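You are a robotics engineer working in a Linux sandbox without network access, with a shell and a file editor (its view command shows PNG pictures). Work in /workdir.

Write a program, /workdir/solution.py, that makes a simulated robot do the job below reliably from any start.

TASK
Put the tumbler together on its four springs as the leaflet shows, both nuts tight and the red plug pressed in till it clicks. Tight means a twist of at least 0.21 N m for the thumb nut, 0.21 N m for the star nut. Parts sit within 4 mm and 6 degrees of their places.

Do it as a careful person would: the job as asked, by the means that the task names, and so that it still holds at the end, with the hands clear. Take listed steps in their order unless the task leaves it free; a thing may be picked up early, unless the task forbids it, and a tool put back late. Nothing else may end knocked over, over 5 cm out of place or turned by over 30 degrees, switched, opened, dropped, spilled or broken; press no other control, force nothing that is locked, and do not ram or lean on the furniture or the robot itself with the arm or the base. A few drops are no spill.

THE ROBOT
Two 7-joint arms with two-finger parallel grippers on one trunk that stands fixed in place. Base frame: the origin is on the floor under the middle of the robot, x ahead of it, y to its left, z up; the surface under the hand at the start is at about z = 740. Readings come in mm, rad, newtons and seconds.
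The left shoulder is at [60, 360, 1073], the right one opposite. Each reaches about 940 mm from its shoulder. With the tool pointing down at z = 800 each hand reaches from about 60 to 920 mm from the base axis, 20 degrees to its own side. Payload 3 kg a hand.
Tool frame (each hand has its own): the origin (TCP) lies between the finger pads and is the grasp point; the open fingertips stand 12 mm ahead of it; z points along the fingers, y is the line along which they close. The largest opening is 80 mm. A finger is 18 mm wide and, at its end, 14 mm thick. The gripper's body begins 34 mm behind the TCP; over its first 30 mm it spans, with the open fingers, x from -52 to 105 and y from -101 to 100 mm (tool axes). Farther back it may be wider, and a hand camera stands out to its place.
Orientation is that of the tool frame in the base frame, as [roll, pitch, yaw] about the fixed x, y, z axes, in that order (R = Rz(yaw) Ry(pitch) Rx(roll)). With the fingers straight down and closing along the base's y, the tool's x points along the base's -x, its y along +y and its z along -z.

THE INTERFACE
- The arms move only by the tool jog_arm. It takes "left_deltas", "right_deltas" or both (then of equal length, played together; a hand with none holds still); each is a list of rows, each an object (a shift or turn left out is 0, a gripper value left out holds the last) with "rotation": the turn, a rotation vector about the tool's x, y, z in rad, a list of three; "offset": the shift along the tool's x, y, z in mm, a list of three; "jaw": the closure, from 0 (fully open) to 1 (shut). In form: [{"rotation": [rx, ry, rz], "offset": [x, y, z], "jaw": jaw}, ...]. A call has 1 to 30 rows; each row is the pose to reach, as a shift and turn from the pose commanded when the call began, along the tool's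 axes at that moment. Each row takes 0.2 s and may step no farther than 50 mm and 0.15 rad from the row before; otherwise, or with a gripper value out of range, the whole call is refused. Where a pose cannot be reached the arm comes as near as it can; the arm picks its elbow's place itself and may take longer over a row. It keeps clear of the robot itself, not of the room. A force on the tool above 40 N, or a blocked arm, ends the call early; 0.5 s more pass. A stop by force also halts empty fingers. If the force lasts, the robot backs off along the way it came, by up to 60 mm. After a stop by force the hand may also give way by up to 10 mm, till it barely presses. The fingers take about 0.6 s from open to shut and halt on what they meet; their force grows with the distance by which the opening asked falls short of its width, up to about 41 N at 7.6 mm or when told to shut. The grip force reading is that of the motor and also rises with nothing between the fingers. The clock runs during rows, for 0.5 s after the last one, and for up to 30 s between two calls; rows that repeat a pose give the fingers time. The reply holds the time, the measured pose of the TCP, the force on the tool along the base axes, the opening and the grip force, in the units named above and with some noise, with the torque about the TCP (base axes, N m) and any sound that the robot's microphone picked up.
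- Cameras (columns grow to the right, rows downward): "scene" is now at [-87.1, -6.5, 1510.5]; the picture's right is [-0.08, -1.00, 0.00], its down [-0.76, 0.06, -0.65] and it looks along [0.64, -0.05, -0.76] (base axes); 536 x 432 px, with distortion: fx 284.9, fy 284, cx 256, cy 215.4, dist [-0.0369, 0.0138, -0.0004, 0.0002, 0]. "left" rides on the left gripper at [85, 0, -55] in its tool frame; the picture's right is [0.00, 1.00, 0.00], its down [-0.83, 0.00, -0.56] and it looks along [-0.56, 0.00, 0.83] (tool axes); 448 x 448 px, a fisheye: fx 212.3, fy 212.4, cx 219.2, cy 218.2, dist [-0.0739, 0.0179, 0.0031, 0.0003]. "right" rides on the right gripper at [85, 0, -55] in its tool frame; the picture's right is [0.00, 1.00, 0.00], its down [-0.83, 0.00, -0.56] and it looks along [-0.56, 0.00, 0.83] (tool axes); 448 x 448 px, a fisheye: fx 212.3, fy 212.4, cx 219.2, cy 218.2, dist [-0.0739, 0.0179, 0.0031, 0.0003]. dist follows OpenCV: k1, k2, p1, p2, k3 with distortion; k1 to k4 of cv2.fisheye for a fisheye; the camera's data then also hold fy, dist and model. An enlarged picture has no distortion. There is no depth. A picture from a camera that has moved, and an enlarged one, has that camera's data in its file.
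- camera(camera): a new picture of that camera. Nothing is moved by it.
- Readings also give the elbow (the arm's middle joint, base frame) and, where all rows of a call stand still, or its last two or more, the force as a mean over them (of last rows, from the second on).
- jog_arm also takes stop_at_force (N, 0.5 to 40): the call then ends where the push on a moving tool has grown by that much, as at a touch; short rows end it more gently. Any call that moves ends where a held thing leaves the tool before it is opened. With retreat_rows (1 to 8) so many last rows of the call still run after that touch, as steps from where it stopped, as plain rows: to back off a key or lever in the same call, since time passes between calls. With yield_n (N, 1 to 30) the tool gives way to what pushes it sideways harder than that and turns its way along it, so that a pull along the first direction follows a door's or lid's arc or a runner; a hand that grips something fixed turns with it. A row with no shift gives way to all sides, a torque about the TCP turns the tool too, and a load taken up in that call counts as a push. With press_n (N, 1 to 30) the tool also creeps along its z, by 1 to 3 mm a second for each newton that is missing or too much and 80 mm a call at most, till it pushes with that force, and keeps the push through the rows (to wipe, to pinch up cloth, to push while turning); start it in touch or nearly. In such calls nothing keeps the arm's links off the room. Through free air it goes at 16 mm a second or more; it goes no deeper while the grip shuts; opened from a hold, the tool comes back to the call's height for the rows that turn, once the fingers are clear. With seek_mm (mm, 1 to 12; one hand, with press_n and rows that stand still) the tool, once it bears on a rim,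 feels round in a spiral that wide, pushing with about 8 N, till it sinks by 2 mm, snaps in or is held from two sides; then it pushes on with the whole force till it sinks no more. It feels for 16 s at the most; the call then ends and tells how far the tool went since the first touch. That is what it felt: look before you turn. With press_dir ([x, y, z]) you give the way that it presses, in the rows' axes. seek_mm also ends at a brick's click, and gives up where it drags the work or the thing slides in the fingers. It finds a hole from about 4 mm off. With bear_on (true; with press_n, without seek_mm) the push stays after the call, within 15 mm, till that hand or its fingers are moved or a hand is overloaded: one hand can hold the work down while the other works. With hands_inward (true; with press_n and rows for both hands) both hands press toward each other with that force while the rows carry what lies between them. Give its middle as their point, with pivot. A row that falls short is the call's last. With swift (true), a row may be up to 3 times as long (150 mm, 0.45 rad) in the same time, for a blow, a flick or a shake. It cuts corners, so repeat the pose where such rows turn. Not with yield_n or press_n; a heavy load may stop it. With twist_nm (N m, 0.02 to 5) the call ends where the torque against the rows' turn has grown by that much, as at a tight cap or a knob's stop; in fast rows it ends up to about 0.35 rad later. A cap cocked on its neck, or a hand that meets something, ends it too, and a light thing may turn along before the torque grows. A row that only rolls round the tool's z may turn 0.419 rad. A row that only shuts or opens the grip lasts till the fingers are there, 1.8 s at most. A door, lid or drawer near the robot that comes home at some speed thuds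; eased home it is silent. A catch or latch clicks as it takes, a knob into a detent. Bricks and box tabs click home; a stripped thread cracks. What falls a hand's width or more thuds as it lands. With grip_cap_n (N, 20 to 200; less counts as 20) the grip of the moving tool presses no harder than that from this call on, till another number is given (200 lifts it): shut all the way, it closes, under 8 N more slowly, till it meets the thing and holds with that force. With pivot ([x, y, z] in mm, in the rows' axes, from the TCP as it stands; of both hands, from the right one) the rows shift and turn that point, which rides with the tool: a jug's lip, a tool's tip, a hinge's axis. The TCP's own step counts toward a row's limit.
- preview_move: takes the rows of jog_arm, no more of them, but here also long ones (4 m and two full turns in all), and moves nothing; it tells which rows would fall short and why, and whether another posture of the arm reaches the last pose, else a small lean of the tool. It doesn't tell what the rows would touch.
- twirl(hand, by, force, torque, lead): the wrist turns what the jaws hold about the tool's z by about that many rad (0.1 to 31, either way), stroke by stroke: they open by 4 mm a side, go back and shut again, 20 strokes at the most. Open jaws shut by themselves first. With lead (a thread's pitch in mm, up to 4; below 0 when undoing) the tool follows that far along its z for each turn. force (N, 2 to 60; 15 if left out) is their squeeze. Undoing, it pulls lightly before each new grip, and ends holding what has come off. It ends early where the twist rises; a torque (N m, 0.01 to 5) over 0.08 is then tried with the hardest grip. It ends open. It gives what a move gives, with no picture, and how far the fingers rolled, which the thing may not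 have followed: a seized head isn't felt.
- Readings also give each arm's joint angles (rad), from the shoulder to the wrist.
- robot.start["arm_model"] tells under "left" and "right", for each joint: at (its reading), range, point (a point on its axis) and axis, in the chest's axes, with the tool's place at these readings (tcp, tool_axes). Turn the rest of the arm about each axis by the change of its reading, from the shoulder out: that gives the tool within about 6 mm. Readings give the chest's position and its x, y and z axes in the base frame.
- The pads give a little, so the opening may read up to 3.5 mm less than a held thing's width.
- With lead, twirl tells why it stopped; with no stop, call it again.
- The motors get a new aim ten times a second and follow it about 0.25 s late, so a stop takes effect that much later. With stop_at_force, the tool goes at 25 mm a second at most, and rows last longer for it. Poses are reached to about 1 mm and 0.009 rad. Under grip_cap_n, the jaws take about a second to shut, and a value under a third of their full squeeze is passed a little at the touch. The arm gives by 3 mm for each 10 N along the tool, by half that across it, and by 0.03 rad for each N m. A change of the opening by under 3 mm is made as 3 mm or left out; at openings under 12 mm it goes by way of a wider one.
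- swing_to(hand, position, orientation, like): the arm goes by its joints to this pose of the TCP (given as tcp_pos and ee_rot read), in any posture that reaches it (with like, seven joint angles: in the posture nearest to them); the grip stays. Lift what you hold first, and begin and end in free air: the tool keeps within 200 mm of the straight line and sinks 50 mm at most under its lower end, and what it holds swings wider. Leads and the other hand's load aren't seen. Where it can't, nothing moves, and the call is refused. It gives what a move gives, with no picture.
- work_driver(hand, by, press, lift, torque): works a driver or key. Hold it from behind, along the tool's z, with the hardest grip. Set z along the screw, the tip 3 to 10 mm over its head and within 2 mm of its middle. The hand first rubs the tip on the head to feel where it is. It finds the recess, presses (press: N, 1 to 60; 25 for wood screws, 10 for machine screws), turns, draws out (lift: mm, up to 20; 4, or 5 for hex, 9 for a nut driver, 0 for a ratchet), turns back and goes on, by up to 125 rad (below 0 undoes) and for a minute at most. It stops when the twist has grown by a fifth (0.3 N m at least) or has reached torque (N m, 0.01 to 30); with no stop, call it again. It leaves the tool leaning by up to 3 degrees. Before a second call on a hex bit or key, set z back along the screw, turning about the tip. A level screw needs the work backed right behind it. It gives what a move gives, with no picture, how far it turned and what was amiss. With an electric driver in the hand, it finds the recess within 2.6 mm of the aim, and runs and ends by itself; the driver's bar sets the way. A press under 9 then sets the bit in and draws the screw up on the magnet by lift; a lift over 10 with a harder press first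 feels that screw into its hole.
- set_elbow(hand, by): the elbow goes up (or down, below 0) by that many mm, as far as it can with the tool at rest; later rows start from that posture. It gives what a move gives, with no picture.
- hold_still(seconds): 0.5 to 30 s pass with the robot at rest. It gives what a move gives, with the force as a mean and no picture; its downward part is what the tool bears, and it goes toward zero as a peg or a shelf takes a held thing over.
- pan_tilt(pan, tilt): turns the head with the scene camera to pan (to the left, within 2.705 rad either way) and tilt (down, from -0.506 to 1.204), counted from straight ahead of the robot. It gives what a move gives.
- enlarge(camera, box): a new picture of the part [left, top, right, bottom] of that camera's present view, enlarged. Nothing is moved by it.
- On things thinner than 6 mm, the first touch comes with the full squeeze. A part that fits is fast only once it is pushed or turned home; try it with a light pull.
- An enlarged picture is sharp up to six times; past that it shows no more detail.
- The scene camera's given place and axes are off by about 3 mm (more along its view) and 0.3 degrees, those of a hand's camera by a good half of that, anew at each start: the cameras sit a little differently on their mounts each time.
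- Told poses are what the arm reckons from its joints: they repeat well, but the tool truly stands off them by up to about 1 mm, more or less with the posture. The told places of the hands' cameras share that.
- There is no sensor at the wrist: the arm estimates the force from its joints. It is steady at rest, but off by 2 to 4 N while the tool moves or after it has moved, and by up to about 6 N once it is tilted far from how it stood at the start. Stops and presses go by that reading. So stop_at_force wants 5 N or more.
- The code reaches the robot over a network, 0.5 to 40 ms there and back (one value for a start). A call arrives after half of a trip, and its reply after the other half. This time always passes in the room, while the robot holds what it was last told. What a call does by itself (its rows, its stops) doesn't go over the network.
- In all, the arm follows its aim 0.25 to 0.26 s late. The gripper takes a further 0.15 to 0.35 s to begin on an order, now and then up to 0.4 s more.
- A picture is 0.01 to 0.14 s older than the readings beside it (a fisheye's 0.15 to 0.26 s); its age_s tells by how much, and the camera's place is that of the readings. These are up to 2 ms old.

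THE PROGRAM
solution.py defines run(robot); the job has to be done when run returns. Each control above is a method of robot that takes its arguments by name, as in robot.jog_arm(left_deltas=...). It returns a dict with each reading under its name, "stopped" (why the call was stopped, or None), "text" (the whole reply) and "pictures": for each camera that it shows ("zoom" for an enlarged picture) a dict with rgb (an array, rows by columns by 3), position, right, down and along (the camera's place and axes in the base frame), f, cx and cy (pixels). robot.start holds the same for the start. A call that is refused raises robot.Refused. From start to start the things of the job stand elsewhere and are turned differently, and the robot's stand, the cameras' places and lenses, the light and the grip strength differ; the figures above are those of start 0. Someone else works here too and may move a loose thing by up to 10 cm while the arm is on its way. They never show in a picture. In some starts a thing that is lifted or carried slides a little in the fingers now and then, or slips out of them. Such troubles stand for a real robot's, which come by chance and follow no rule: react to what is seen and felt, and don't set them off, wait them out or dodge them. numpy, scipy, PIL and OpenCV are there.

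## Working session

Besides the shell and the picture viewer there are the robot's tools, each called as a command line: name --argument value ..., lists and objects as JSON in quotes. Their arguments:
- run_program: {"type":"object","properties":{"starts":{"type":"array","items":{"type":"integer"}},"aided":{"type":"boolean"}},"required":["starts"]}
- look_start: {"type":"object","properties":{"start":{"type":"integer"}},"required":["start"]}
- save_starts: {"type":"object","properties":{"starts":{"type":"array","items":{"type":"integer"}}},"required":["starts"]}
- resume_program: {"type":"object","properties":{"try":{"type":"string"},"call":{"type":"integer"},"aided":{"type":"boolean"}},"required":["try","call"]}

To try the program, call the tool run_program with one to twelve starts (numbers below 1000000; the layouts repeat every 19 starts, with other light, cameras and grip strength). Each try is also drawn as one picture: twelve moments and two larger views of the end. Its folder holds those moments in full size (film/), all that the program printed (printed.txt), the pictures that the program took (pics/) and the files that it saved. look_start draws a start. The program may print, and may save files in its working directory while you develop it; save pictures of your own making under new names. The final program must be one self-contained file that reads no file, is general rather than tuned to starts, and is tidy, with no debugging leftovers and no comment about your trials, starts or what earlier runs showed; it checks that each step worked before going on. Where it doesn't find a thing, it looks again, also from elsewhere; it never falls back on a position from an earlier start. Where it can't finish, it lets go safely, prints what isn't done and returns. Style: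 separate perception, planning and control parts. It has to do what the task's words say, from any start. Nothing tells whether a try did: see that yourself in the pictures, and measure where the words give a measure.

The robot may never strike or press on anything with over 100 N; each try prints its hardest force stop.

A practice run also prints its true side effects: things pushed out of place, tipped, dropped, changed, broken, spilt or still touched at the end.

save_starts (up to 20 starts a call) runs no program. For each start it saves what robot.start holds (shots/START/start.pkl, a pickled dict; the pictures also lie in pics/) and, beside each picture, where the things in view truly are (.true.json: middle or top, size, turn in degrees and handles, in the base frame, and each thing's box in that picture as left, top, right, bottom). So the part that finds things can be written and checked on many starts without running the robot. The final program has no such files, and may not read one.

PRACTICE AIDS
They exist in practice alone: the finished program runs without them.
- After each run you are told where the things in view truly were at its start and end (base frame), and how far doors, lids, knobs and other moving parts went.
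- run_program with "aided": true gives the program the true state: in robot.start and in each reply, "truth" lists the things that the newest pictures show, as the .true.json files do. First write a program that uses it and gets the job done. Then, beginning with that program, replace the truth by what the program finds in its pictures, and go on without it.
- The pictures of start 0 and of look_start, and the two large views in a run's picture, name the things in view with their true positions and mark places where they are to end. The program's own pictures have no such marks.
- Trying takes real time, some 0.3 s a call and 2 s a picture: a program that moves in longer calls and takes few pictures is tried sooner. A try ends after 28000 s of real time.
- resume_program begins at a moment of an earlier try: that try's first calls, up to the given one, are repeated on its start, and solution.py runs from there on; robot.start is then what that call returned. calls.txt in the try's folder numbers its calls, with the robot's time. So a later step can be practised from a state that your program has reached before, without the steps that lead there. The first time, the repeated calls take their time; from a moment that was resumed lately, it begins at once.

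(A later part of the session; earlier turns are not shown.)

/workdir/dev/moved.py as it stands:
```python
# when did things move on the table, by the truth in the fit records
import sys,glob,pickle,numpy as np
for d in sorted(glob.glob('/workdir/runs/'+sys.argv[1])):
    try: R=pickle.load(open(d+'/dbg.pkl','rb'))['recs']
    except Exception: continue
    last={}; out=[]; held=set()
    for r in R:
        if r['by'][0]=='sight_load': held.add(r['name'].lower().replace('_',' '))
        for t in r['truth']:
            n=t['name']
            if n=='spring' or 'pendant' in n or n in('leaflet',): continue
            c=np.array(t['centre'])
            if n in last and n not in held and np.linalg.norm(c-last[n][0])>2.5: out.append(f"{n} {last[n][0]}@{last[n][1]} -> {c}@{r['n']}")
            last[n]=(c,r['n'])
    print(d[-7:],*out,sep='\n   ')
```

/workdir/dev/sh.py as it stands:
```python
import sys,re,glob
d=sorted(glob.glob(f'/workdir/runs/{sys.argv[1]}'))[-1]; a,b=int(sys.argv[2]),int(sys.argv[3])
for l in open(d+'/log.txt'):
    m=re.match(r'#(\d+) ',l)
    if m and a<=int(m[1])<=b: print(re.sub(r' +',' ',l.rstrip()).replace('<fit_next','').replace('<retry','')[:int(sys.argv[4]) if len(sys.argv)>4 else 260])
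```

```bash
cd /workdir; python dev/sh.py 029_start55 440 462 230; echo; python dev/sh.py 029_start54 550 566 230
```

```text
#440 . settle<insert<fit_on_rod r t=657 [596.0, -20.0, 953.1] [-3.14 -0.01 2.98] q [ 1.08 0.46 -0.58 0.53] F [0.7, -0.7, 1.4] Tz 0.1 gap 29.7
#441 . settle<insert<fit_on_rod r t=657 [594.5, -22.8, 963.5] [-3.14 -0.01 2.98] q [ 1.09 0.43 -0.58 0.53] F [0.8, 0.0, -1.9] Tz 0.03 gap 29.7
#442 . settle<insert<fit_on_rod r t=658 [596.4, -20.0, 953.2] [-3.14 -0.01 2.98] q [ 1.08 0.46 -0.57 0.53] F [0.6, 0.1, 1.6] Tz 0.0 gap 29.7
#443 . lower<insert<fit_on_rod r t=664 [595.8, -20.1, 902.2] [-3.14 -0.01 2.98] q [ 1.05 0.53 -0.53 0.5 ] F [0.4, -0.4, 1.6] Tz 0.04 gap 29.7
#444 . open<let_go<fit_on_rod r t=665 [595.8, -20.2, 902.2] [-3.14 -0.01 2.98] q [ 1.05 0.53 -0.53 0.5 ] F [0.4, -0.6, 1.8] Tz 0.05 gap 41.6
#445 . let_go<fit_on_rod r t=666 [596.5, -20.3, 1002.9] [-3.14 -0.01 2.98] q [ 1.11 0.39 -0.61 0.55] F [0.1, -1.1, 0.4] Tz 0.07 gap 41.6
#447 FIT CLAMP_WASHER confirm [597.72 -20.09 870.7 0. 0. -1.64] d [0.25 0.42 0. 0. 0. 0. ] s=0.75 err [ 0.72 -0.09 1.2 ] yaw -94/64 tilt 0
#447 STATE base:[597.0, -19.0, 776.0]/-94/0 spring:[569.0, 12.0, 815.0]/114/0 spring:[628.0, 8.0, 815.0]/-165/0 spring:[625.0, -52.0, 815.0]/127/0 spring:[565.0, -48.0, 815.0]/47/0 plate:[597.0, -21.0, 877.0]/176/0 bowl:[596.0, -2
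#447 >> fit_next real 1232
#448 . send<look_down_on<inspect r t=674 [415.1, 33.3, 1003.7] [ 3.14 0. -1.22] q [ 1.13 0.03 -0.29 -1.09] F [2.3, -0.9, 1.8] Tz 0.1 gap 41.6
#449 . send<look_down_on<inspect r t=676 [413.8, 33.8, 816.1] [ 3.14 0.01 -1.22] q [ 1.12 0.41 -0.26 -1.26] F [0.7, 0.0, 1.2] Tz 0.09 gap 41.6
#451 FIT THUMB_NUT inspect<fetch [442.82 -47.88 740.7 0. 0. 0. ] d [-1.76 -0.76 0. 0. 0. 0. ] s=0.76 err [-0.18 0.12 0.7 ] yaw 0/41 tilt 0
#451 TINT thumb nut 0.59
#451 >> pick right ('thumb nut', array([442.82, -47.88, 740.7 , 0. , 0. , 0. ])) real 1245
#452 . open<pick<fetch r t=678 [413.8, 33.8, 816.2] [ 3.14 0.01 -1.22] q [ 1.12 0.41 -0.26 -1.26] F [0.7, 0.0, 1.2] Tz 0.1 gap 44.8
#453 . send<pick<fetch r t=679 [414.6, 33.4, 881.3] [ 3.14 0.01 -1.23] q [ 1.15 0.26 -0.3 -1.19] F [0.0, -0.3, -0.1] Tz -0.06 gap 44.8
#454 . send<pick<fetch r t=681 [441.2, -48.7, 880.6] [-3.14 0.01 -0.61] q [ 0.96 0.17 -0.27 -1.92] F [-0.1, 0.9, -0.6] Tz 0.04 gap 44.8
#455 . send<pick<fetch r t=682 [440.9, -48.5, 862.5] [-3.14 0.01 -0.61] q [ 1.01 0.22 -0.31 -1.96] F [0.7, 0.4, 1.6] Tz 0.08 gap 44.8
#457 FIT THUMB_NUT pick<fetch [442.74 -47.44 740.7 0. 0. 0. ] d [-0.08 0.44 0. 0. 0. 0. ] s=0.59 err [-0.26 0.56 0.7 ] yaw 0/41 tilt 0
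#458 . lower<pick<fetch r t=688 [440.2, -47.7, 775.8] [-3.14 0.01 -0.61] q [ 0.92 0.45 -0.19 -2.05] F [0.6, -0.5, 1.7] Tz 0.17 gap 44.8
#459 . open<pick<fetch r t=688 [440.2, -47.7, 775.9] [-3.14 0.01 -0.61] q [ 0.92 0.45 -0.19 -2.05] F [0.6, -0.3, 1.8] Tz 0.17 gap 44.8
#460 . pick<fetch r t=689 [440.9, -48.4, 861.8] [-3.14 0.01 -0.61] q [ 0.97 0.22 -0.27 -1.94] F [0.7, 0.0, 0.0] Tz 0.05 gap 44.8
#460 MISHAP pick the fingers missed the thumb nut
#460 MISHAP fit_next the fingers missed the thumb nut
#460 >> survey real 1259
#461 . survey<run l t=690 [559.9, 560.8, 1098.2] [-3.14 0.01 1.93] q [ 0.28 -0.06 -0.65 -1.57] F [2.5, 0.1, 1.0] Tz 0.05 gap 23.8
#462 . open<survey l t=691 [559.9, 560.8, 1098.3] [3.14 0.01 1.94] q [ 0.28 -0.06 -0.65 -1.56] F [3.2, -0.5, 1.2] Tz 0.04 gap 79.8

#550 FIT PLATE confirm [ 593.67 -101.11 821.4 0. 0. 1.51] d [-0.32 0.42 0. 0. 0. 0. ] s=0.78 err [-0.33 0.89 0.4 ] yaw 86/-93 tilt 0
#550 FIT PLATE confirm [ 593.67 -101.14 821.4 0. 0. 1.51] d [ 0. -0.03 0. 0. 0. 0. ] s=0.77 err [-0.33 0.86 0.4 ] yaw 86/-93 tilt 0
#550 STATE base:[594.0, -102.0, 776.0]/87/0 spring:[566.0, -71.0, 815.0]/-150/0 spring:[563.0, -130.0, 815.0]/-26/0 spring:[626.0, -74.0, 815.0]/134/0 spring:[621.0, -133.0, 815.0]/-25/0 plate:[594.0, -102.0, 877.0]/-93/0
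#550 >> fit_next real 1470
#550 >> shift ('rubber washer', array([753.75, -94.89, 740.9 , 0. , 0. , 0. ])) real 1475
#550 >> pick right ('rubber washer', array([753.75, -94.89, 740.9 , 0. , 0. , 0. ])) real 1476
#551 . park<send<look_down_on l t=787 [592.0, -100.7, 1103.0] [3.14 0.01 2.33] q [0.43 0.52 0.38 0.01] F [1.3, -0.3, -2.7] Tz 0.02 gap 24.2
#552 . park<send<look_down_on l t=791 [559.6, 560.2, 1100.8] [3.14 0.01 2.33] q [-0.23 -0.05 -0.15 -1.19] F [-0.7, -2.0, -1.4] Tz -0.31 gap 24.2
#553 . send<look_down_on<inspect r t=794 [726.7, -15.9, 1101.0] [-3.14 -0. -1.22] q [ 0.15 0.82 0.64 -1.28] F [0.6, -1.0, -4.2] Tz 0.02 gap 79.6
#554 . send<look_down_on<inspect r t=797 [727.6, -16.0, 827.5] [-3.14 -0. -1.22] q [ 0.1 1.03 0.56 -1.19] F [0.4, -1.2, -1.7] Tz 0.25 gap 79.6
#556 FIT RUBBER_WASHER inspect<pick<shift [752.99 -95.5 740.9 0. 0. 0. ] d [-0.76 -0.61 0. 0. 0. 0. ] s=0.69 err [-0.01 0.5 0.9 ] yaw 0/156 tilt 0
#556 TINT rubber washer 0.27
#557 . open<pick<shift r t=801 [727.5, -16.2, 828.0] [-3.14 -0. -1.22] q [ 0.1 1.03 0.56 -1.19] F [-0.1, -1.2, -1.6] Tz 0.13 gap 35.6
#558 . send<pick<shift r t=802 [727.5, -16.8, 857.4] [-3.14 -0. -1.22] q [ 0.09 0.98 0.58 -1.19] F [0.4, -0.3, -2.7] Tz 0.05 gap 35.6
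#559 . send<pick<shift r t=804 [752.9, -95.6, 858.5] [-3.06 -0.28 -0.44] q [-0.1 0.86 0.59 -1.81] F [-1.0, -0.3, -1.0] Tz 0.19 gap 35.6
#561 FIT RUBBER_WASHER pick<shift<clear_the_way [752.83 -95.5 740.9 0. 0. 0. ] d [-0.17 0. 0. 0. 0. 0. ] s=0.68 err [-0.17 0.5 0.9 ] yaw 0/156 tilt 0
#562 . lower<pick<shift r t=808 [757.0, -92.7, 819.8] [-3.04 -0.29 -0.44] q [-0.06 0.93 0.54 -1.77] F [-1.7, -1.2, -2.8] Tz 0.06 gap 35.6 the right forearm leant on something, up to 45 N | hardest press of base, trunk or arm so fa
#563 . lower<pick<shift r t=809 [759.7, -90.2, 822.6] [-3.03 -0.3 -0.45] q [-0.05 0.93 0.53 -1.76] F [-1.5, 0.5, -3.2] Tz 0.07 gap 35.6 the right forearm leant on something, up to 45 N | hardest press of base, trunk or arm so far:
#564 . open<pick<shift r t=810 [759.5, -90.1, 822.7] [-3.03 -0.3 -0.45] q [-0.05 0.93 0.53 -1.76] F [-1.1, -0.2, -3.5] Tz 0.04 gap 35.6 the right forearm leant on something, up to 18 N | hardest press of base, trunk or arm so far:
#565 . pick<shift<clear_the_way r t=811 [752.5, -96.1, 856.3] [-3.06 -0.28 -0.44] q [-0.09 0.86 0.58 -1.81] F [-0.9, -1.3, -1.9] Tz 0.04 gap 35.6 the right forearm leant on something, up to 9 N | hardest press of base, trunk or ar
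#565 MISHAP pick the fingers missed the rubber washer
#565 MISHAP shift the fingers missed the rubber washer
#565 MISHAP fit_next the fingers missed the rubber washer
#565 >> survey real 1523
#566 . survey<run l t=812 [559.5, 560.0, 1100.7] [3.14 0.01 2.33] q [-0.23 -0.05 -0.15 -1.18] F [0.7, -1.4, -3.6] Tz -0.05 gap 24.2 hardest press of base, trunk or arm so far: 45 N
```

```bash
cd /workdir; python dev/sh.py 029_start50 132 146 230; echo; python dev/sh.py 029_start49 200 212 230; echo;  python dev/sh.py 029_start57 130 141 230; echo; python dev/sh.py 029_start47 424 435 230
```

```text
#132 . send<pick<fetch l t=252 [599.1, 133.4, 870.0] [3.14 0.01 2.44] q [ 0.47 0.4 -0.07 -0.34] F [1.2, -0.4, 1.4] Tz 0.09 gap 32.7
#134 FIT SPRING pick<fetch [597.47 133.93 740.7 0. 0. 0. ] d [-1.18 0.51 0. 0. 0. 0. ] s=0.55 err [-0.53 0.93 0.95] yaw 0/-34 tilt 0
#135 . lower<pick<fetch l t=257 [598.8, 132.9, 783.0] [3.14 0. 2.45] q [ 0.48 0.59 -0.08 -0.36] F [0.4, -0.1, 0.1] Tz 0.09 gap 32.7
#136 . settle<pick<fetch l t=258 [597.6, 131.0, 783.3] [3.14 0. 2.45] q [ 0.48 0.59 -0.08 -0.35] F [0.5, 0.0, 0.4] Tz 0.03 gap 32.7
#137 . settle<pick<fetch l t=259 [598.7, 133.0, 773.0] [3.14 0. 2.45] q [ 0.48 0.61 -0.07 -0.36] F [-0.1, -0.8, 0.3] Tz -0.02 gap 32.7
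#138 . settle<pick<fetch l t=260 [597.4, 131.4, 783.0] [3.14 0. 2.45] q [ 0.48 0.59 -0.08 -0.35] F [0.2, 0.3, -0.3] Tz 0.02 gap 32.7
#139 . settle<pick<fetch l t=261 [598.8, 132.8, 773.6] [3.14 0. 2.45] q [ 0.48 0.61 -0.07 -0.36] F [0.8, -0.1, 0.1] Tz 0.21 gap 32.7
#140 . settle<pick<fetch l t=262 [596.7, 131.9, 782.8] [3.14 0. 2.45] q [ 0.48 0.58 -0.07 -0.35] F [1.6, -0.3, -0.3] Tz 0.02 gap 32.7
#141 . settle<pick<fetch l t=263 [598.6, 134.2, 773.4] [3.14 0. 2.45] q [ 0.47 0.61 -0.07 -0.36] F [1.8, 0.3, 0.6] Tz 0.14 gap 32.7
#142 . lower<pick<fetch l t=264 [599.0, 133.7, 769.7] [3.14 0. 2.45] q [ 0.47 0.62 -0.07 -0.36] F [1.1, 0.0, 0.9] Tz 0.17 gap 32.7
#143 . squeeze<pick<fetch l t=266 [599.0, 133.6, 769.7] [3.14 0. 2.45] q [ 0.47 0.62 -0.07 -0.36] F [1.2, 0.1, 0.9] Tz 0.17 gap 0.0
#144 . open<pick<fetch l t=267 [599.0, 133.7, 769.7] [3.14 0. 2.45] q [ 0.47 0.62 -0.07 -0.36] F [1.2, 0.1, 1.0] Tz 0.16 gap 33.0
#145 . pick<fetch l t=268 [598.2, 133.3, 869.7] [3.14 0.01 2.45] q [ 0.48 0.4 -0.09 -0.33] F [0.4, 0.2, 0.0] Tz 0.05 gap 33.0
#145 MISHAP pick the fingers missed the spring
#145 MISHAP fit_next the fingers missed the spring
#145 >> survey real 534
#146 . survey<run l t=270 [598.0, 133.3, 1070.6] [3.14 0. 2.45] q [ 0.48 0.11 -0.08 -0.3 ] F [0.4, -0.3, -0.3] Tz -0.01 gap 33.0

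#200 . open<pick<fetch r t=390 [805.2, -193.8, 833.0] [-3.14 0. 1.57] q [ 0.55 1.06 -0.53 1.57] F [-2.6, -0.1, 1.8] Tz 0.1 gap 34.0
#201 . send<pick<fetch r t=391 [805.1, -194.4, 869.4] [-3.14 0. 1.57] q [ 0.56 1. -0.54 1.58] F [-2.9, 0.8, 2.2] Tz 0.18 gap 34.0
#202 . send<pick<fetch r t=392 [806.7, -114.7, 869.1] [-3.14 0. 1.92] q [ 0.56 1.1 -0.46 1.38] F [-3.5, -0.8, 1.8] Tz 0.31 gap 34.0
#204 FIT SPRING pick<fetch [ 806.44 -112.65 740.5 0. 0. 0. ] d [-0.17 1.12 0. 0. 0. 0. ] s=0.60 err [0.44 1.35 0.75] yaw 0/-163 tilt 0
#205 . lower<pick<fetch r t=398 [807.1, -114.4, 783.5] [-3.14 0. 1.92] q [ 0.53 1.25 -0.42 1.39] F [-1.2, 0.4, 0.1] Tz 0.3 gap 34.0
#206 . settle<pick<fetch r t=398 [805.2, -115.1, 783.3] [-3.14 0. 1.92] q [ 0.53 1.24 -0.42 1.39] F [-1.9, 0.3, 0.4] Tz 0.08 gap 34.0
#207 . settle<pick<fetch r t=400 [806.8, -113.9, 773.6] [-3.14 0. 1.92] q [ 0.52 1.27 -0.41 1.39] F [-1.6, 0.1, -0.1] Tz 0.21 gap 34.0
#208 . lower<pick<fetch r t=401 [806.7, -114.0, 769.8] [-3.14 0. 1.92] q [ 0.52 1.28 -0.41 1.4 ] F [-1.9, 1.3, 0.6] Tz 0.17 gap 34.0
#209 . squeeze<pick<fetch r t=402 [806.7, -113.9, 769.8] [-3.14 0. 1.92] q [ 0.52 1.28 -0.41 1.4 ] F [-2.0, 1.3, 0.5] Tz 0.18 gap 0.0
#210 . open<pick<fetch r t=404 [806.7, -113.9, 769.8] [-3.14 0. 1.92] q [ 0.52 1.28 -0.41 1.4 ] F [-2.0, 1.2, 0.4] Tz 0.18 gap 33.0
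#211 . pick<fetch r t=405 [806.3, -114.1, 869.2] [-3.14 0. 1.92] q [ 0.57 1.1 -0.48 1.38] F [-2.5, 1.5, 0.4] Tz 0.02 gap 33.0
#211 MISHAP pick the fingers missed the spring
#211 MISHAP fit_next the fingers missed the spring
#211 >> survey real 861
#212 . survey<run l t=406 [561.3, 560.9, 1100.5] [3.14 0. 1.94] q [ 0.41 -0.06 -0.78 -1.54] F [-0.5, -0.8, 0.1] Tz -0.02 gap 30.3

#131 FIT SPRING pick<fetch [ 345.71 -107.15 740.6 0. 0. 0. ] d [-0.58 0.21 0. 0. 0. 0. ] s=0.53 err [-0.29 0.85 0.85] yaw 0/156 tilt 0
#132 . lower<pick<fetch r t=245 [347.0, -107.5, 782.6] [ 3.14 0. -0.01] q [ 0.31 0.28 0.3 -2.06] F [0.1, 1.8, 0.2] Tz 0.09 gap 32.9
#133 . settle<pick<fetch r t=245 [345.5, -110.5, 782.8] [ 3.14 0. -0.01] q [ 0.3 0.27 0.3 -2.06] F [0.3, 2.3, 0.4] Tz 0.22 gap 32.9
#134 . settle<pick<fetch r t=247 [347.7, -108.0, 772.3] [ 3.14 0. -0.01] q [ 0.35 0.31 0.25 -2.02] F [-0.2, 1.0, 0.4] Tz 0.11 gap 32.9
#135 . settle<pick<fetch r t=247 [345.1, -109.8, 781.8] [ 3.14 0. -0.01] q [ 0.31 0.27 0.29 -2.05] F [0.6, 2.3, 0.4] Tz 0.05 gap 32.9
#136 . settle<pick<fetch r t=248 [346.5, -107.6, 771.5] [ 3.14 0. -0.01] q [ 0.35 0.31 0.25 -2.01] F [0.0, 3.2, 0.6] Tz 0.09 gap 32.9
#137 . lower<pick<fetch r t=249 [346.9, -107.6, 768.2] [ 3.14 0. -0.01] q [ 0.37 0.33 0.23 -2. ] F [0.2, 1.7, -0.1] Tz 0.13 gap 32.9
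#138 . squeeze<pick<fetch r t=251 [347.0, -107.6, 768.2] [ 3.14 0. -0.01] q [ 0.37 0.33 0.23 -2. ] F [0.2, 1.6, -0.1] Tz 0.13 gap 0.0
#139 . open<pick<fetch r t=253 [347.0, -107.6, 768.2] [ 3.14 0. -0.01] q [ 0.37 0.33 0.23 -2. ] F [0.2, 1.6, -0.1] Tz 0.13 gap 32.9
#140 . pick<fetch r t=255 [348.3, -108.4, 868.3] [ 3.14 0. -0.01] q [ 0.09 -0.07 0.64 -2.49] F [0.3, 0.8, 0.6] Tz 0.07 gap 32.9
#140 MISHAP pick the fingers missed the spring
#140 MISHAP fit_next the fingers missed the spring
#140 >> survey real 456
#141 . survey<run l t=256 [559.9, 560.1, 1101.7] [ 3.14 -0. 1.94] q [ 0.06 -0.06 -0.43 -1.56] F [-0.6, 0.5, -1.5] Tz 0.08 gap 79.9

#424 . lower<pick<shift r t=695 [744.6, -214.2, 772.7] [ 3.05 -0.14 3.06] q [-0.23 1.03 0.55 0.47] F [-0.9, 0.8, 2.0] Tz -0.13 gap 44.0
#425 . settle<pick<shift r t=696 [743.4, -216.0, 773.1] [ 3.05 -0.14 3.06] q [-0.24 1.03 0.55 0.47] F [0.1, 1.6, 1.5] Tz -0.11 gap 44.0
#426 . settle<pick<shift r t=697 [744.7, -213.6, 763.0] [ 3.05 -0.14 3.06] q [-0.22 1.05 0.54 0.47] F [-1.1, -1.0, 1.7] Tz 0.03 gap 44.0
#427 . settle<pick<shift r t=698 [741.9, -216.9, 772.5] [ 3.05 -0.14 3.06] q [-0.24 1.02 0.55 0.47] F [-0.6, -0.6, -1.4] Tz -0.11 gap 44.0
#428 . settle<pick<shift r t=699 [744.5, -215.0, 762.9] [ 3.05 -0.14 3.06] q [-0.23 1.05 0.54 0.47] F [0.2, 0.1, -0.2] Tz -0.13 gap 44.0
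#429 . settle<pick<shift r t=700 [742.9, -217.5, 772.2] [ 3.05 -0.14 3.06] q [-0.24 1.02 0.55 0.47] F [1.2, -0.5, 0.3] Tz -0.02 gap 44.0
#430 . settle<pick<shift r t=701 [744.7, -215.4, 763.0] [ 3.05 -0.14 3.06] q [-0.22 1.05 0.54 0.47] F [0.2, -3.0, 1.6] Tz -0.26 gap 44.0
#431 . lower<pick<shift r t=702 [744.9, -215.2, 758.6] [ 3.05 -0.14 3.06] q [-0.22 1.06 0.53 0.47] F [0.3, -2.0, 1.4] Tz -0.14 gap 44.0
#432 . squeeze<pick<shift r t=705 [745.7, -215.9, 762.1] [ 3.05 -0.14 3.05] q [-0.22 1.05 0.53 0.47] F [0.4, -2.8, 7.2] Tz -0.16 gap 0.0
#433 . open<pick<shift r t=707 [745.2, -216.0, 761.2] [ 3.05 -0.14 3.06] q [-0.22 1.05 0.53 0.47] F [1.3, -0.9, 0.2] Tz -0.17 gap 44.2
#434 . pick<shift<fetch r t=708 [744.6, -214.3, 858.2] [ 3.05 -0.14 3.06] q [-0.26 0.87 0.58 0.46] F [-0.4, -1.3, -1.5] Tz -0.2 gap 44.2
#434 MISHAP pick the fingers missed the clamp washer
#434 MISHAP shift the fingers missed the clamp washer
#434 MISHAP fit_next the fingers missed the clamp washer
#434 >> survey real 1190
#435 . survey<run l t=709 [559.9, 560.4, 1100.5] [-3.14 0.01 1.95] q [-0.28 -0.04 -0.1 -1.58] F [2.2, -0.2, 0.4] Tz -0.1 gap 24.0
```

```bash
cd /workdir; for s in 47 49 50 57; do echo == $s; grep -E "^#[0-9]+ base" runs/029_start$s/log.txt | sed 's/  */ /g' | cut -c1-330; done; python dev/moved.py '029*' | cut -c1-200
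```

```text
== 47
#28 base [588.39 -77.17 740. 0. 0. 0.01] sprin(703,-21) sprin(720,-77) sprin(708,-270) sprin(488,-132) plate(707,102) bowl(478,131) clamp(745,-215) thumb(616,-256) lid(374,-257) rubbe(555,-245) star (800,-420) plug(759,-358)
#62 base [ 608.33 -124.03 740. 0. 0. -0.05] sprin(707,-270) sprin(706,-21) sprin(720,-76) sprin(491,-128) plate(707,102) bowl(478,131) clamp(745,-215) thumb(616,-256) lid(375,-257) rubbe(556,-245) star (800,-420) plug(760,-358)
#152 base [ 609.31 -121.69 740.4 0. 0. -0.06] sprin(488,-130) sprin(706,-20) sprin(720,-74) sprin(708,-270) plate(707,103) bowl(478,131) clamp(745,-216) thumb(615,-256) lid(374,-257) rubbe(554,-243) star (798,-419) plug(759,-358)
#462 base [ 609.99 -120.35 740.4 0. 0. -1.63] clamp(744,-208) thumb(615,-256) lid(374,-257) rubbe(555,-243) star (800,-419) plug(759,-357)
== 49
#30 base [683.47 38.21 740. 0. 0. -0.1 ] sprin(820,74) sprin(754,-162) sprin(804,295) plate(828,200) bowl(628,238) clamp(772,-323) thumb(628,-123) lid(487,-146) rubbe(702,-72) star (799,-38) plug(800,-174)
#121 base [684.85 35.44 740.5 0. 0. -0.1 ] sprin(747,-162) sprin(818,73) sprin(805,-112) sprin(803,293) plate(824,199) bowl(624,236) clamp(768,-323) thumb(623,-124) lid(491,-145) rubbe(698,-73) star (795,-39) plug(795,-175)
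#241 base [684.85 35.44 740.5 0. 0. -1.67] sprin(869,-149) sprin(817,72) plate(825,200) bowl(624,236) clamp(767,-323) thumb(623,-125) lid(491,-145) rubbe(698,-73) star (796,-40) plug(796,-175)
#420 base [684.85 35.44 740.5 0. 0. -1.67] plate(828,201) bowl(624,236) clamp(767,-324) thumb(623,-125) lid(491,-144) rubbe(697,-73) star (795,-40) plug(796,-175)
#523 base [684.85 35.44 740.5 0. 0. -1.67] bowl(506,326) clamp(767,-323) thumb(623,-124) lid(491,-144) rubbe(698,-73) star (796,-40) plug(796,-175)
== 50
#28 base [607.57 -44.83 740. 0. 0. -0.12] sprin(708,104) sprin(596,134) sprin(717,-39) sprin(711,-279) plate(714,195) bowl(478,154) clamp(780,-366) thumb(411,-29) lid(539,-216) rubbe(635,82) star (690,-212) plug(569,-339)
#123 base [605.39 -46.17 740.7 0. 0. -0.13] sprin(598,134) sprin(708,102) sprin(717,-39) sprin(715,-281) plate(715,195) bowl(479,154) clamp(778,-369) thumb(411,-29) lid(539,-216) rubbe(636,81) star (687,-215) plug(568,-339)
#170 base [605.39 -46.17 740.7 0. 0. -1.7 ] sprin(707,103) sprin(717,-40) sprin(712,-280) sprin(560,76) plate(714,195) bowl(478,155) clamp(779,-370) thumb(411,-30) lid(538,-216) rubbe(634,81) star (686,-215) plug(567,-339)
== 57
#27 base [538.33 -15.46 740. 0. 0. -0.29] sprin(378,72) sprin(348,-108) sprin(669,-227) sprin(641,-325) plate(708,68) bowl(555,165) clamp(664,-107) thumb(671,-167) lid(560,-217) rubbe(729,-87) star (768,-332) plug(407,-177)
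#122 base [539.11 -16.1 740.6 0. 0. -0.29] sprin(642,-326) sprin(347,-109) sprin(376,71) sprin(670,-227) plate(709,68) bowl(555,165) clamp(665,-106) thumb(671,-166) lid(560,-217) rubbe(731,-86) star (769,-333) plug(406,-178)
#168 base [539.11 -16.1 740.6 0. 0. -1.86] sprin(362,-51) sprin(377,69) sprin(669,-227) sprin(641,-325) plate(709,68) bowl(555,165) clamp(665,-106) thumb(672,-166) lid(559,-217) rubbe(730,-85) star (769,-332) plug(406,-177)
#296 base [539.11 -16.1 740.6 0. 0. -1.86] sprin(670,-227) sprin(745,369) plate(708,69) bowl(555,165) clamp(664,-106) thumb(672,-166) lid(559,-218) rubbe(731,-85) star (769,-333) plug(406,-178)
#369 base [539.11 -16.1 740.6 0. 0. -1.86] sprin(745,371) plate(708,68) bowl(555,165) clamp(665,-106) thumb(672,-166) lid(559,-217) rubbe(730,-86) star (768,-333) plug(405,-178)
#405 base [539.11 -16.1 740.6 0. 0. -1.86] sprin(748,365) plate(710,69) bowl(555,165) clamp(665,-106) thumb(672,-166) lid(560,-217) rubbe(731,-85) star (768,-332) plug(406,-177)
#445 base [539.11 -16.1 740.6 0. 0. -1.86] sprin(747,360) plate(709,69) bowl(555,165) clamp(665,-107) thumb(672,-166) lid(560,-218) rubbe(731,-85) star (768,-333) plug(406,-177)
#481 base [539.11 -16.1 740.6 0. 0. -1.86] sprin(743,358) plate(708,69) bowl(555,165) clamp(665,-105) thumb(672,-166) lid(561,-216) rubbe(730,-84) star (769,-333) plug(406,-178)
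#518 base [539.11 -16.1 740.6 0. 0. -1.86] sprin(743,356) plate(708,68) bowl(554,164) clamp(664,-106) thumb(671,-167) lid(559,-217) rubbe(730,-85) star (768,-334) plug(405,-179)
start47
   base [590. -75. 776.]@28 -> [ 609. -122.  776.]@62
   hook bar [497. 480. 748.]@156 -> [711. 480. 748.]@156
   hook bar [711. 480. 748.]@156 -> [497. 480. 748.]@161
   hook bar [497. 480. 748.]@161 -> [711. 480. 748.]@161
   hook bar [711. 480. 748.]@161 -> [497. 480. 748.]@168
   hook bar [497. 480. 748.]@168 -> [711. 480. 748.]@168
   hook bar [711. 480. 748.]@168 -> [497. 480. 748.]@173
   clamp washer [ 744. -215.  744.]@423 -> [ 745. -208.  744.]@462
   hook bar [497. 480. 748.]@462 -> [711. 480. 748.]@462
   hook bar [711. 480. 748.]@462 -> [497. 480. 748.]@462
   hook bar [497. 480. 748.]@462 -> [711. 480. 748.]@462
   hook bar [711. 480. 748.]@462 -> [497. 480. 748.]@518
start48
start49
start50
start51
start52
   hook bar [497. 530. 748.]@27 -> [711. 530. 748.]@27
   hook bar [711. 530. 748.]@27 -> [497. 530. 748.]@27
   hook bar [497. 530. 748.]@27 -> [711. 530. 748.]@27
   hook bar [711. 530. 748.]@27 -> [497. 530. 748.]@122
   hook bar [497. 530. 748.]@122 -> [711. 530. 748.]@122
   hook bar [711. 530. 748.]@122 -> [497. 530. 748.]@122
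   hook bar [497. 530. 748.]@122 -> [711. 530. 748.]@122
   hook bar [711. 530. 748.]@122 -> [497. 530. 748.]@126
   hook bar [497. 530. 748.]@126 -> [711. 530. 748.]@126
   hook bar [711. 530. 748.]@126 -> [497. 530. 748.]@131
   hook bar [497. 530. 748.]@131 -> [711. 530. 748.]@131
   hook bar [711. 530. 748.]@131 -> [497. 530. 748.]@142
   hook bar [497. 530. 748.]@142 -> [711. 530. 748.]@142
   hook bar [711. 530. 748.]@142 -> [497. 530. 748.]@147
   hook bar [497. 530. 748.]@321 -> [711. 530. 748.]@321
   hook bar [711. 530. 748.]@321 -> [497. 530. 748.]@321
   hook bar [497. 530. 748.]@321 -> [711. 530. 748.]@321
   hook bar [711. 530. 748.]@321 -> [497. 530. 748.]@480
   hook bar [497. 530. 748.]@532 -> [711. 530. 748.]@532
   hook bar [711. 530. 748.]@532 -> [497. 530. 748.]@534
   hook bar [497. 530. 748.]@534 -> [711. 530. 748.]@534
   hook bar [711. 530. 748.]@534 -> [497. 530. 748.]@576
   hook bar [497. 530. 748.]@641 -> [711. 530. 748.]@641
   hook bar [711. 530. 748.]@641 -> [497. 530. 748.]@643
   hook bar [497. 530. 748.]@643 -> [711. 530. 748.]@643
   hook bar [711. 530. 748.]@643 -> [497. 530. 748.]@653
   hook bar [497. 530. 748.]@806 -> [711. 530. 748.]@806
   hook bar [711. 530. 748.]@806 -> [497. 530. 748.]@806
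   hook bar [497. 530. 748.]@806 -> [711. 530. 748.]@806
   hook bar [711. 530. 748.]@806 -> [497. 530. 748.]@871
   hook bar [497. 530. 748.]@963 -> [711. 530. 748.]@963
   hook bar [711. 530. 748.]@963 -> [497. 530. 748.]@967
   hook bar [497. 530. 748.]@989 -> [711. 530. 748.]@989
   hook bar [711. 530. 748.]@989 -> [497. 530. 748.]@991
   hook bar [497. 530. 748.]@991 -> [711. 530. 748.]@991
   hook bar [711. 530. 748.]@991 -> [497. 530. 748.]@1001
   hook bar [497. 530. 748.]@1001 -> [711. 530. 748.]@1001
   hook bar [711. 530. 748.]@1001 -> [497. 530. 748.]@1011
   hook bar [497. 530. 748.]@1011 -> [711. 530. 748.]@1011
   hook bar [711. 530. 748.]@1011 -> [497. 530. 748.]@1021
   hook bar [497. 530. 748.]@1021 -> [711. 530. 748.]@1021
   hook bar [711. 530. 748.]@1021 -> [497. 530. 748.]@1035
   hook bar [497. 530. 748.]@1035 -> [711. 530. 748.]@1035
   hook bar [711. 530. 748.]@1035 -> [497. 530. 748.]@1049
   hook bar [497. 530. 748.]@1049 -> [711. 530. 748.]@1049
   hook bar [711. 530. 748.]@1049 -> [497. 530. 748.]@1061
   hook bar [497. 530. 748.]@1061 -> [711. 530. 748.]@1061
   hook bar [711. 530. 748.]@1061 -> [497. 530. 748.]@1075
   hook bar [497. 530. 748.]@1075 -> [711. 530. 748.]@1075
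   hook bar [711. 530. 748.]@1075 -> [497. 530. 748.]@1087
   hook bar [497. 530. 748.]@1087 -> [711. 530. 748.]@1087
   hook bar [711. 530. 748.]@1087 -> [497. 530. 748.]@1097
   hook bar [497. 530. 748.]@1097 -> [711. 530. 748.]@1097
   hook bar [711. 530. 748.]@1097 -> [497. 530. 748.]@1111
   hook bar [497. 530. 748.]@1111 -> [711. 530. 748.]@1111
   hook bar [711. 530. 748.]@1111 -> [497. 530. 748.]@1124
   hook bar [497. 530. 748.]@1124 -> [711. 530. 748.]@1124
   hook bar [711. 530. 748.]@1124 -> [497. 530. 748.]@1134
   hook bar [497. 530. 748.]@1178 -> [711. 530. 748.]@1178
   hook bar [711. 530. 748.]@1178 -> [497. 530. 748.]@1178
   hook bar [497. 530. 748.]@1178 -> [711. 530. 748.]@1178
   hook bar [711. 530. 748.]@1178 -> [497. 530. 748.]@1182
   hook bar [497. 530. 748.]@1182 -> [711. 530. 748.]@1182
   hook bar [711. 530. 748.]@1182 -> [497. 530. 748.]@1188
   hook bar [497. 530. 748.]@1201 -> [711. 530. 748.]@1201
   hook bar [711. 530. 748.]@1201 -> [497. 530. 748.]@1203
   hook bar [497. 530. 748.]@1203 -> [711. 530. 748.]@1203
   hook bar [711. 530. 748.]@1203 -> [497. 530. 748.]@1217
   hook bar [497. 530. 748.]@1217 -> [711. 530. 748.]@1217
   hook bar [711. 530. 748.]@1217 -> [497. 530. 748.]@1231
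   hook bar [497. 530. 748.]@1231 -> [711. 530. 748.]@1231
   hook bar [711. 530. 748.]@1231 -> [497. 530. 748.]@1242
   hook bar [497. 530. 748.]@1242 -> [711. 530. 748.]@1242
   hook bar [711. 530. 748.]@1242 -> [497. 530. 748.]@1252
   hook bar [497. 530. 748.]@1252 -> [711. 530. 748.]@1252
   hook bar [711. 530. 748.]@1252 -> [497. 530. 748.]@1263
   hook bar [497. 530. 748.]@1263 -> [711. 530. 748.]@1263
   hook bar [711. 530. 748.]@1263 -> [497. 530. 748.]@1273
   hook bar [497. 530. 748.]@1273 -> [711. 530. 748.]@1273
   hook bar [711. 530. 748.]@1273 -> [497. 530. 748.]@1283
   hook bar [497. 530. 748.]@1283 -> [711. 530. 748.]@1283
   hook bar [711. 530. 748.]@1283 -> [497. 530. 748.]@1294
   hook bar [497. 530. 748.]@1294 -> [711. 530. 748.]@1294
   hook bar [711. 530. 748.]@1294 -> [497. 530. 748.]@1303
   hook bar [497. 530. 748.]@1303 -> [711. 530. 748.]@1303
   hook bar [711. 530. 748.]@1303 -> [497. 530. 748.]@1314
   hook bar [497. 530. 748.]@1314 -> [711. 530. 748.]@1314
   hook bar [711. 530. 748.]@1314 -> [497. 530. 748.]@1325
   hook bar [497. 530. 748.]@1325 -> [711. 530. 748.]@1325
   hook bar [711. 530. 748.]@1325 -> [497. 530. 748.]@1336
   hook bar [497. 530. 748.]@1336 -> [711. 530. 748.]@1336
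   hook bar [711. 530. 748.]@1336 -> [497. 530. 748.]@1350
   hook bar [497. 530. 748.]@1382 -> [711. 530. 748.]@1382
   hook bar [711. 530. 748.]@1382 -> [497. 530. 748.]@1382
   hook bar [497. 530. 748.]@1382 -> [711. 530. 748.]@1382
   hook bar [711. 530. 748.]@1382 -> [497. 530. 748.]@1386
   hook bar [497. 530. 748.]@1386 -> [711. 530. 748.]@1386
   hook bar [711. 530. 748.]@1386 -> [497. 530. 748.]@1392
   hook bar [497. 530. 748.]@1407 -> [711. 530. 748.]@1407
   hook bar [711. 530. 748.]@1407 -> [497. 530. 748.]@1409
   hook bar [497. 530. 748.]@1409 -> [711. 530. 748.]@1409
   hook bar [711. 530. 748.]@1409 -> [497. 530. 748.]@1432
   hook bar [497. 530. 748.]@1432 -> [711. 530. 748.]@1432
start53
start54
   hook bar [497. 480. 748.]@595 -> [711. 480. 748.]@595
   hook bar [711. 480. 748.]@595 -> [497. 480. 748.]@595
   hook bar [497. 480. 748.]@595 -> [711. 480. 748.]@595
   hook bar [711. 480. 748.]@595 -> [497. 480. 748.]@636
   hook bar [497. 480. 748.]@636 -> [711. 480. 748.]@636
   hook bar [711. 480. 748.]@636 -> [497. 480. 748.]@636
   hook bar [497. 480. 748.]@636 -> [711. 480. 748.]@636
   hook bar [711. 480. 748.]@636 -> [497. 480. 748.]@677
   hook bar [497. 480. 748.]@677 -> [711. 480. 748.]@677
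   hook bar [711. 480. 748.]@677 -> [497. 480. 748.]@677
   hook bar [497. 480. 748.]@677 -> [711. 480. 748.]@677
   star nut [ 781. -363.  749.]@728 -> [ 797. -371.  749.]@756
   hook bar [711. 480. 748.]@677 -> [497. 480. 748.]@756
   hook bar [497. 480. 748.]@756 -> [711. 480. 748.]@756
   hook bar [711. 480. 748.]@756 -> [497. 480. 748.]@756
   hook bar [497. 480. 748.]@756 -> [711. 480. 748.]@756
   hook bar [711. 480. 748.]@756 -> [497. 480. 748.]@760
   hook bar [497. 480. 748.]@791 -> [711. 480. 748.]@791
   hook bar [711. 480. 748.]@791 -> [497. 480. 748.]@791
   hook bar [497. 480. 748.]@791 -> [711. 480. 748.]@791
   hook bar [711. 480. 748.]@791 -> [497. 480. 748.]@795
start55
   hook bar [497. 530. 748.]@126 -> [711. 530. 748.]@126
   hook bar [711. 530. 748.]@126 -> [497. 530. 748.]@131
   hook bar [497. 530. 748.]@131 -> [711. 530. 748.]@131
   hook bar [711. 530. 748.]@131 -> [497. 530. 748.]@142
   hook bar [497. 530. 748.]@142 -> [711. 530. 748.]@142
   hook bar [711. 530. 748.]@142 -> [497. 530. 748.]@147
   hook bar [497. 530. 748.]@457 -> [711. 530. 748.]@457
   hook bar [711. 530. 748.]@457 -> [497. 530. 748.]@488
   hook bar [497. 530. 748.]@488 -> [711. 530. 748.]@488
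   hook bar [711. 530. 748.]@488 -> [497. 530. 748.]@488
   hook bar [497. 530. 748.]@488 -> [711. 530. 748.]@488
   hook bar [711. 530. 748.]@488 -> [497. 530. 748.]@492
   hook bar [497. 530. 748.]@492 -> [711. 530. 748.]@492
   hook bar [711. 530. 748.]@492 -> [497. 530. 748.]@498
   hook bar [497. 530. 748.]@498 -> [711. 530. 748.]@498
   hook bar [711. 530. 748.]@498 -> [497. 530. 748.]@529
   hook bar [497. 530. 748.]@529 -> [711. 530. 748.]@529
   hook bar [711. 530. 748.]@529 -> [497. 530. 748.]@529
   hook bar [497. 530. 748.]@529 -> [711. 530. 748.]@529
   hook bar [711. 530. 748.]@529 -> [497. 530. 748.]@533
   hook bar [497. 530. 748.]@533 -> [711. 530. 748.]@533
   hook bar [711. 530. 748.]@533 -> [497. 530. 748.]@539
   hook bar [497. 530. 748.]@539 -> [711. 530. 748.]@539
   hook bar [711. 530. 748.]@539 -> [497. 530. 748.]@570
   hook bar [497. 530. 748.]@570 -> [711. 530. 748.]@570
   hook bar [711. 530. 748.]@570 -> [497. 530. 748.]@570
   hook bar [497. 530. 748.]@570 -> [711. 530. 748.]@570
   hook bar [711. 530. 748.]@570 -> [497. 530. 748.]@574
   hook bar [497. 530. 748.]@574 -> [711. 530. 748.]@574
   hook bar [711. 530. 748.]@574 -> [497. 530. 748.]@580
   hook bar [497. 530. 748.]@580 -> [711. 530. 748.]@580
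   hook bar [711. 530. 748.]@580 -> [497. 530. 748.]@611
   hook bar [497. 530. 748.]@611 -> [711. 530. 748.]@611
   hook bar [711. 530. 748.]@611 -> [497. 530. 748.]@611
   hook bar [497. 530. 748.]@611 -> [711. 530. 748.]@611
   hook bar [711. 530. 748.]@611 -> [497. 530. 748.]@615
   hook bar [497. 530. 748.]@615 -> [711. 530. 748.]@615
   hook bar [711. 530. 748.]@615 -> [497. 530. 748.]@621
   hook bar [497. 530. 748.]@621 -> [711. 530. 748.]@621
   hook bar [711. 530. 748.]@621 -> [497. 530. 748.]@662
   hook bar [497. 530. 748.]@662 -> [711. 530. 748.]@662
   hook bar [711. 530. 748.]@662 -> [497. 530. 748.]@662
   hook bar [497. 530. 748.]@662 -> [711. 530. 748.]@662
   hook bar [711. 530. 748.]@662 -> [497. 530. 748.]@666
   hook bar [497. 530. 748.]@666 -> [711. 530. 748.]@666
   hook bar [711. 530. 748.]@666 -> [497. 530. 748.]@672
   hook bar [497. 530. 748.]@672 -> [711. 530. 748.]@672
start56
   base [591.  45. 776.]@29 -> [655. 113. 776.]@62
start57
   hook bar [497. 530. 748.]@126 -> [711. 530. 748.]@126
   hook bar [711. 530. 748.]@126 -> [497. 530. 748.]@131
   hook bar [497. 530. 748.]@131 -> [711. 530. 748.]@131
   hook bar [711. 530. 748.]@131 -> [497. 530. 748.]@168
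   hook bar [497. 530. 748.]@219 -> [711. 530. 748.]@219
   hook bar [711. 530. 748.]@219 -> [497. 530. 748.]@228
   hook bar [497. 530. 748.]@228 -> [711. 530. 748.]@228
   hook bar [711. 530. 748.]@228 -> [497. 530. 748.]@248
start58
   hook bar [497. 530. 748.]@661 -> [711. 530. 748.]@661
   hook bar [711. 530. 748.]@661 -> [497. 530. 748.]@668
   hook bar [497. 530. 748.]@668 -> [711. 530. 748.]@668
   hook bar [711. 530. 748.]@668 -> [497. 530. 748.]@674
```

```bash
cd /workdir; python dev/sh.py 029_start55 420 440 200 | grep -v FIT; grep -h "leant" runs/0*/log.txt | cut -c1-60 | head -20; grep -l "leant" runs/0*/log.txt
```

```text
#420 . settle<pick<fetch r t=636 [708.9, -351.5, 769.1] [-3.14 -0.01 2.88] q [ 0.49 0.85 -0.51 -0.09] F [-0.1, 0.3, 1.3] Tz -0.03 gap 43.8
#421 . settle<pick<fetch r t=638 [710.4, -349.9, 758.6] [-3.14 -0.01 2.88] q [ 0.48 0.87 -0.5 -0.09] F [0.2, -0.3, 1.9] Tz 0.13 gap 43.8
#422 . settle<pick<fetch r t=638 [710.1, -351.7, 768.2] [-3.14 -0.01 2.88] q [ 0.48 0.85 -0.5 -0.09] F [0.1, -0.5, 0.1] Tz 0.07 gap 43.8
#423 . settle<pick<fetch r t=639 [712.8, -349.6, 758.5] [-3.14 -0.01 2.88] q [ 0.47 0.88 -0.49 -0.09] F [-0.7, 0.3, 0.7] Tz 0.19 gap 43.8
#424 . lower<pick<fetch r t=640 [712.2, -349.3, 754.7] [-3.14 -0.01 2.88] q [ 0.47 0.89 -0.49 -0.09] F [0.9, -0.2, 2.0] Tz 0.06 gap 43.8
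#425 . squeeze<pick<fetch r t=642 [712.2, -349.3, 754.8] [-3.14 -0.01 2.88] q [ 0.47 0.89 -0.49 -0.09] F [0.9, -0.2, 1.9] Tz 0.05 gap 29.7
#428 . pick<fetch r t=644 [712.0, -349.4, 779.8] [-3.14 -0.01 2.88] q [ 0.49 0.83 -0.51 -0.08] F [0.0, -0.3, 0.9] Tz -0.11 gap 29.7
#429 . send<look_down_on<aim_at r t=646 [713.4, -350.7, 991.7] [ 3.14 -0.01 2.88] q [ 0.61 0.49 -0.69 0.06] F [-0.7, -0.2, 1.5] Tz 0.11 gap 29.7
#430 . send<look_down_on<aim_at r t=649 [680.4, -35.3, 993.2] [ 3.14 -0.01 2.97] q [ 0.92 0.61 -0.56 0.46] F [0.1, -1.2, 0.5] Tz 0.08 gap 29.7
#432 >> insert right real 1206
#435 . send<insert<fit_on_rod r t=652 [595.4, -20.5, 992.8] [-3.14 -0.01 2.98] q [ 1.11 0.4 -0.61 0.55] F [2.6, -1.0, 1.0] Tz 0.1 gap 29.7
#436 . send<insert<fit_on_rod r t=653 [595.5, -20.5, 979.8] [-3.14 -0.01 2.98] q [ 1.1 0.42 -0.6 0.54] F [-1.2, 0.6, 1.4] Tz 0.12 gap 29.7
#437 . settle<insert<fit_on_rod r t=654 [593.8, -23.3, 963.7] [-3.14 -0.01 2.98] q [ 1.1 0.43 -0.59 0.53] F [-0.5, 0.6, 1.3] Tz 0.05 gap 29.7
#438 . settle<insert<fit_on_rod r t=655 [595.5, -21.5, 953.5] [-3.14 -0.01 2.98] q [ 1.09 0.45 -0.58 0.52] F [1.0, 0.3, 2.1] Tz 0.03 gap 29.7
#439 . settle<insert<fit_on_rod r t=656 [593.6, -22.5, 963.2] [-3.14 -0.01 2.98] q [ 1.09 0.43 -0.59 0.53] F [1.4, 1.5, 0.2] Tz 0.11 gap 29.7
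#440 . settle<insert<fit_on_rod r t=657 [596.0, -20.0, 953.1] [-3.14 -0.01 2.98] q [ 1.08 0.46 -0.58 0.53] F [0.7, -0.7, 1.4] Tz 0.1 gap 29.7
#276   . lower<pick<shift l t=448 [854.7, 78.2, 770.4] [ 3.1
#277   . squeeze<pick<shift l t=450 [855.1, 77.8, 772.4] [ 3
#280   . pick<shift<fetch l t=452 [854.6, 78.5, 793.8] [ 3.1
#562   . lower<pick<shift r t=808 [757.0, -92.7, 819.8] [-3.
#563   . lower<pick<shift r t=809 [759.7, -90.2, 822.6] [-3.
#564   . open<pick<shift r t=810 [759.5, -90.1, 822.7] [-3.0
#565   . pick<shift<clear_the_way r t=811 [752.5, -96.1, 856
#605   . lower<pick<shift r t=889 [757.1, -93.3, 817.9] [-3.
#606   . lower<pick<shift r t=890 [761.1, -91.5, 820.8] [-3.
#607   . open<pick<shift r t=891 [760.8, -91.5, 820.7] [-3.0
#608   . pick<shift<clear_the_way r t=892 [751.7, -95.5, 855
#646   . lower<pick<shift r t=960 [757.2, -94.6, 817.8] [-3.
#647   . lower<pick<shift r t=962 [760.6, -92.4, 820.8] [-3.
#648   . open<pick<shift r t=962 [760.7, -92.4, 820.9] [-3.0
#649   . pick<shift<clear_the_way r t=963 [752.3, -95.6, 856
runs/024_start41/log.txt
runs/029_start54/log.txt
```

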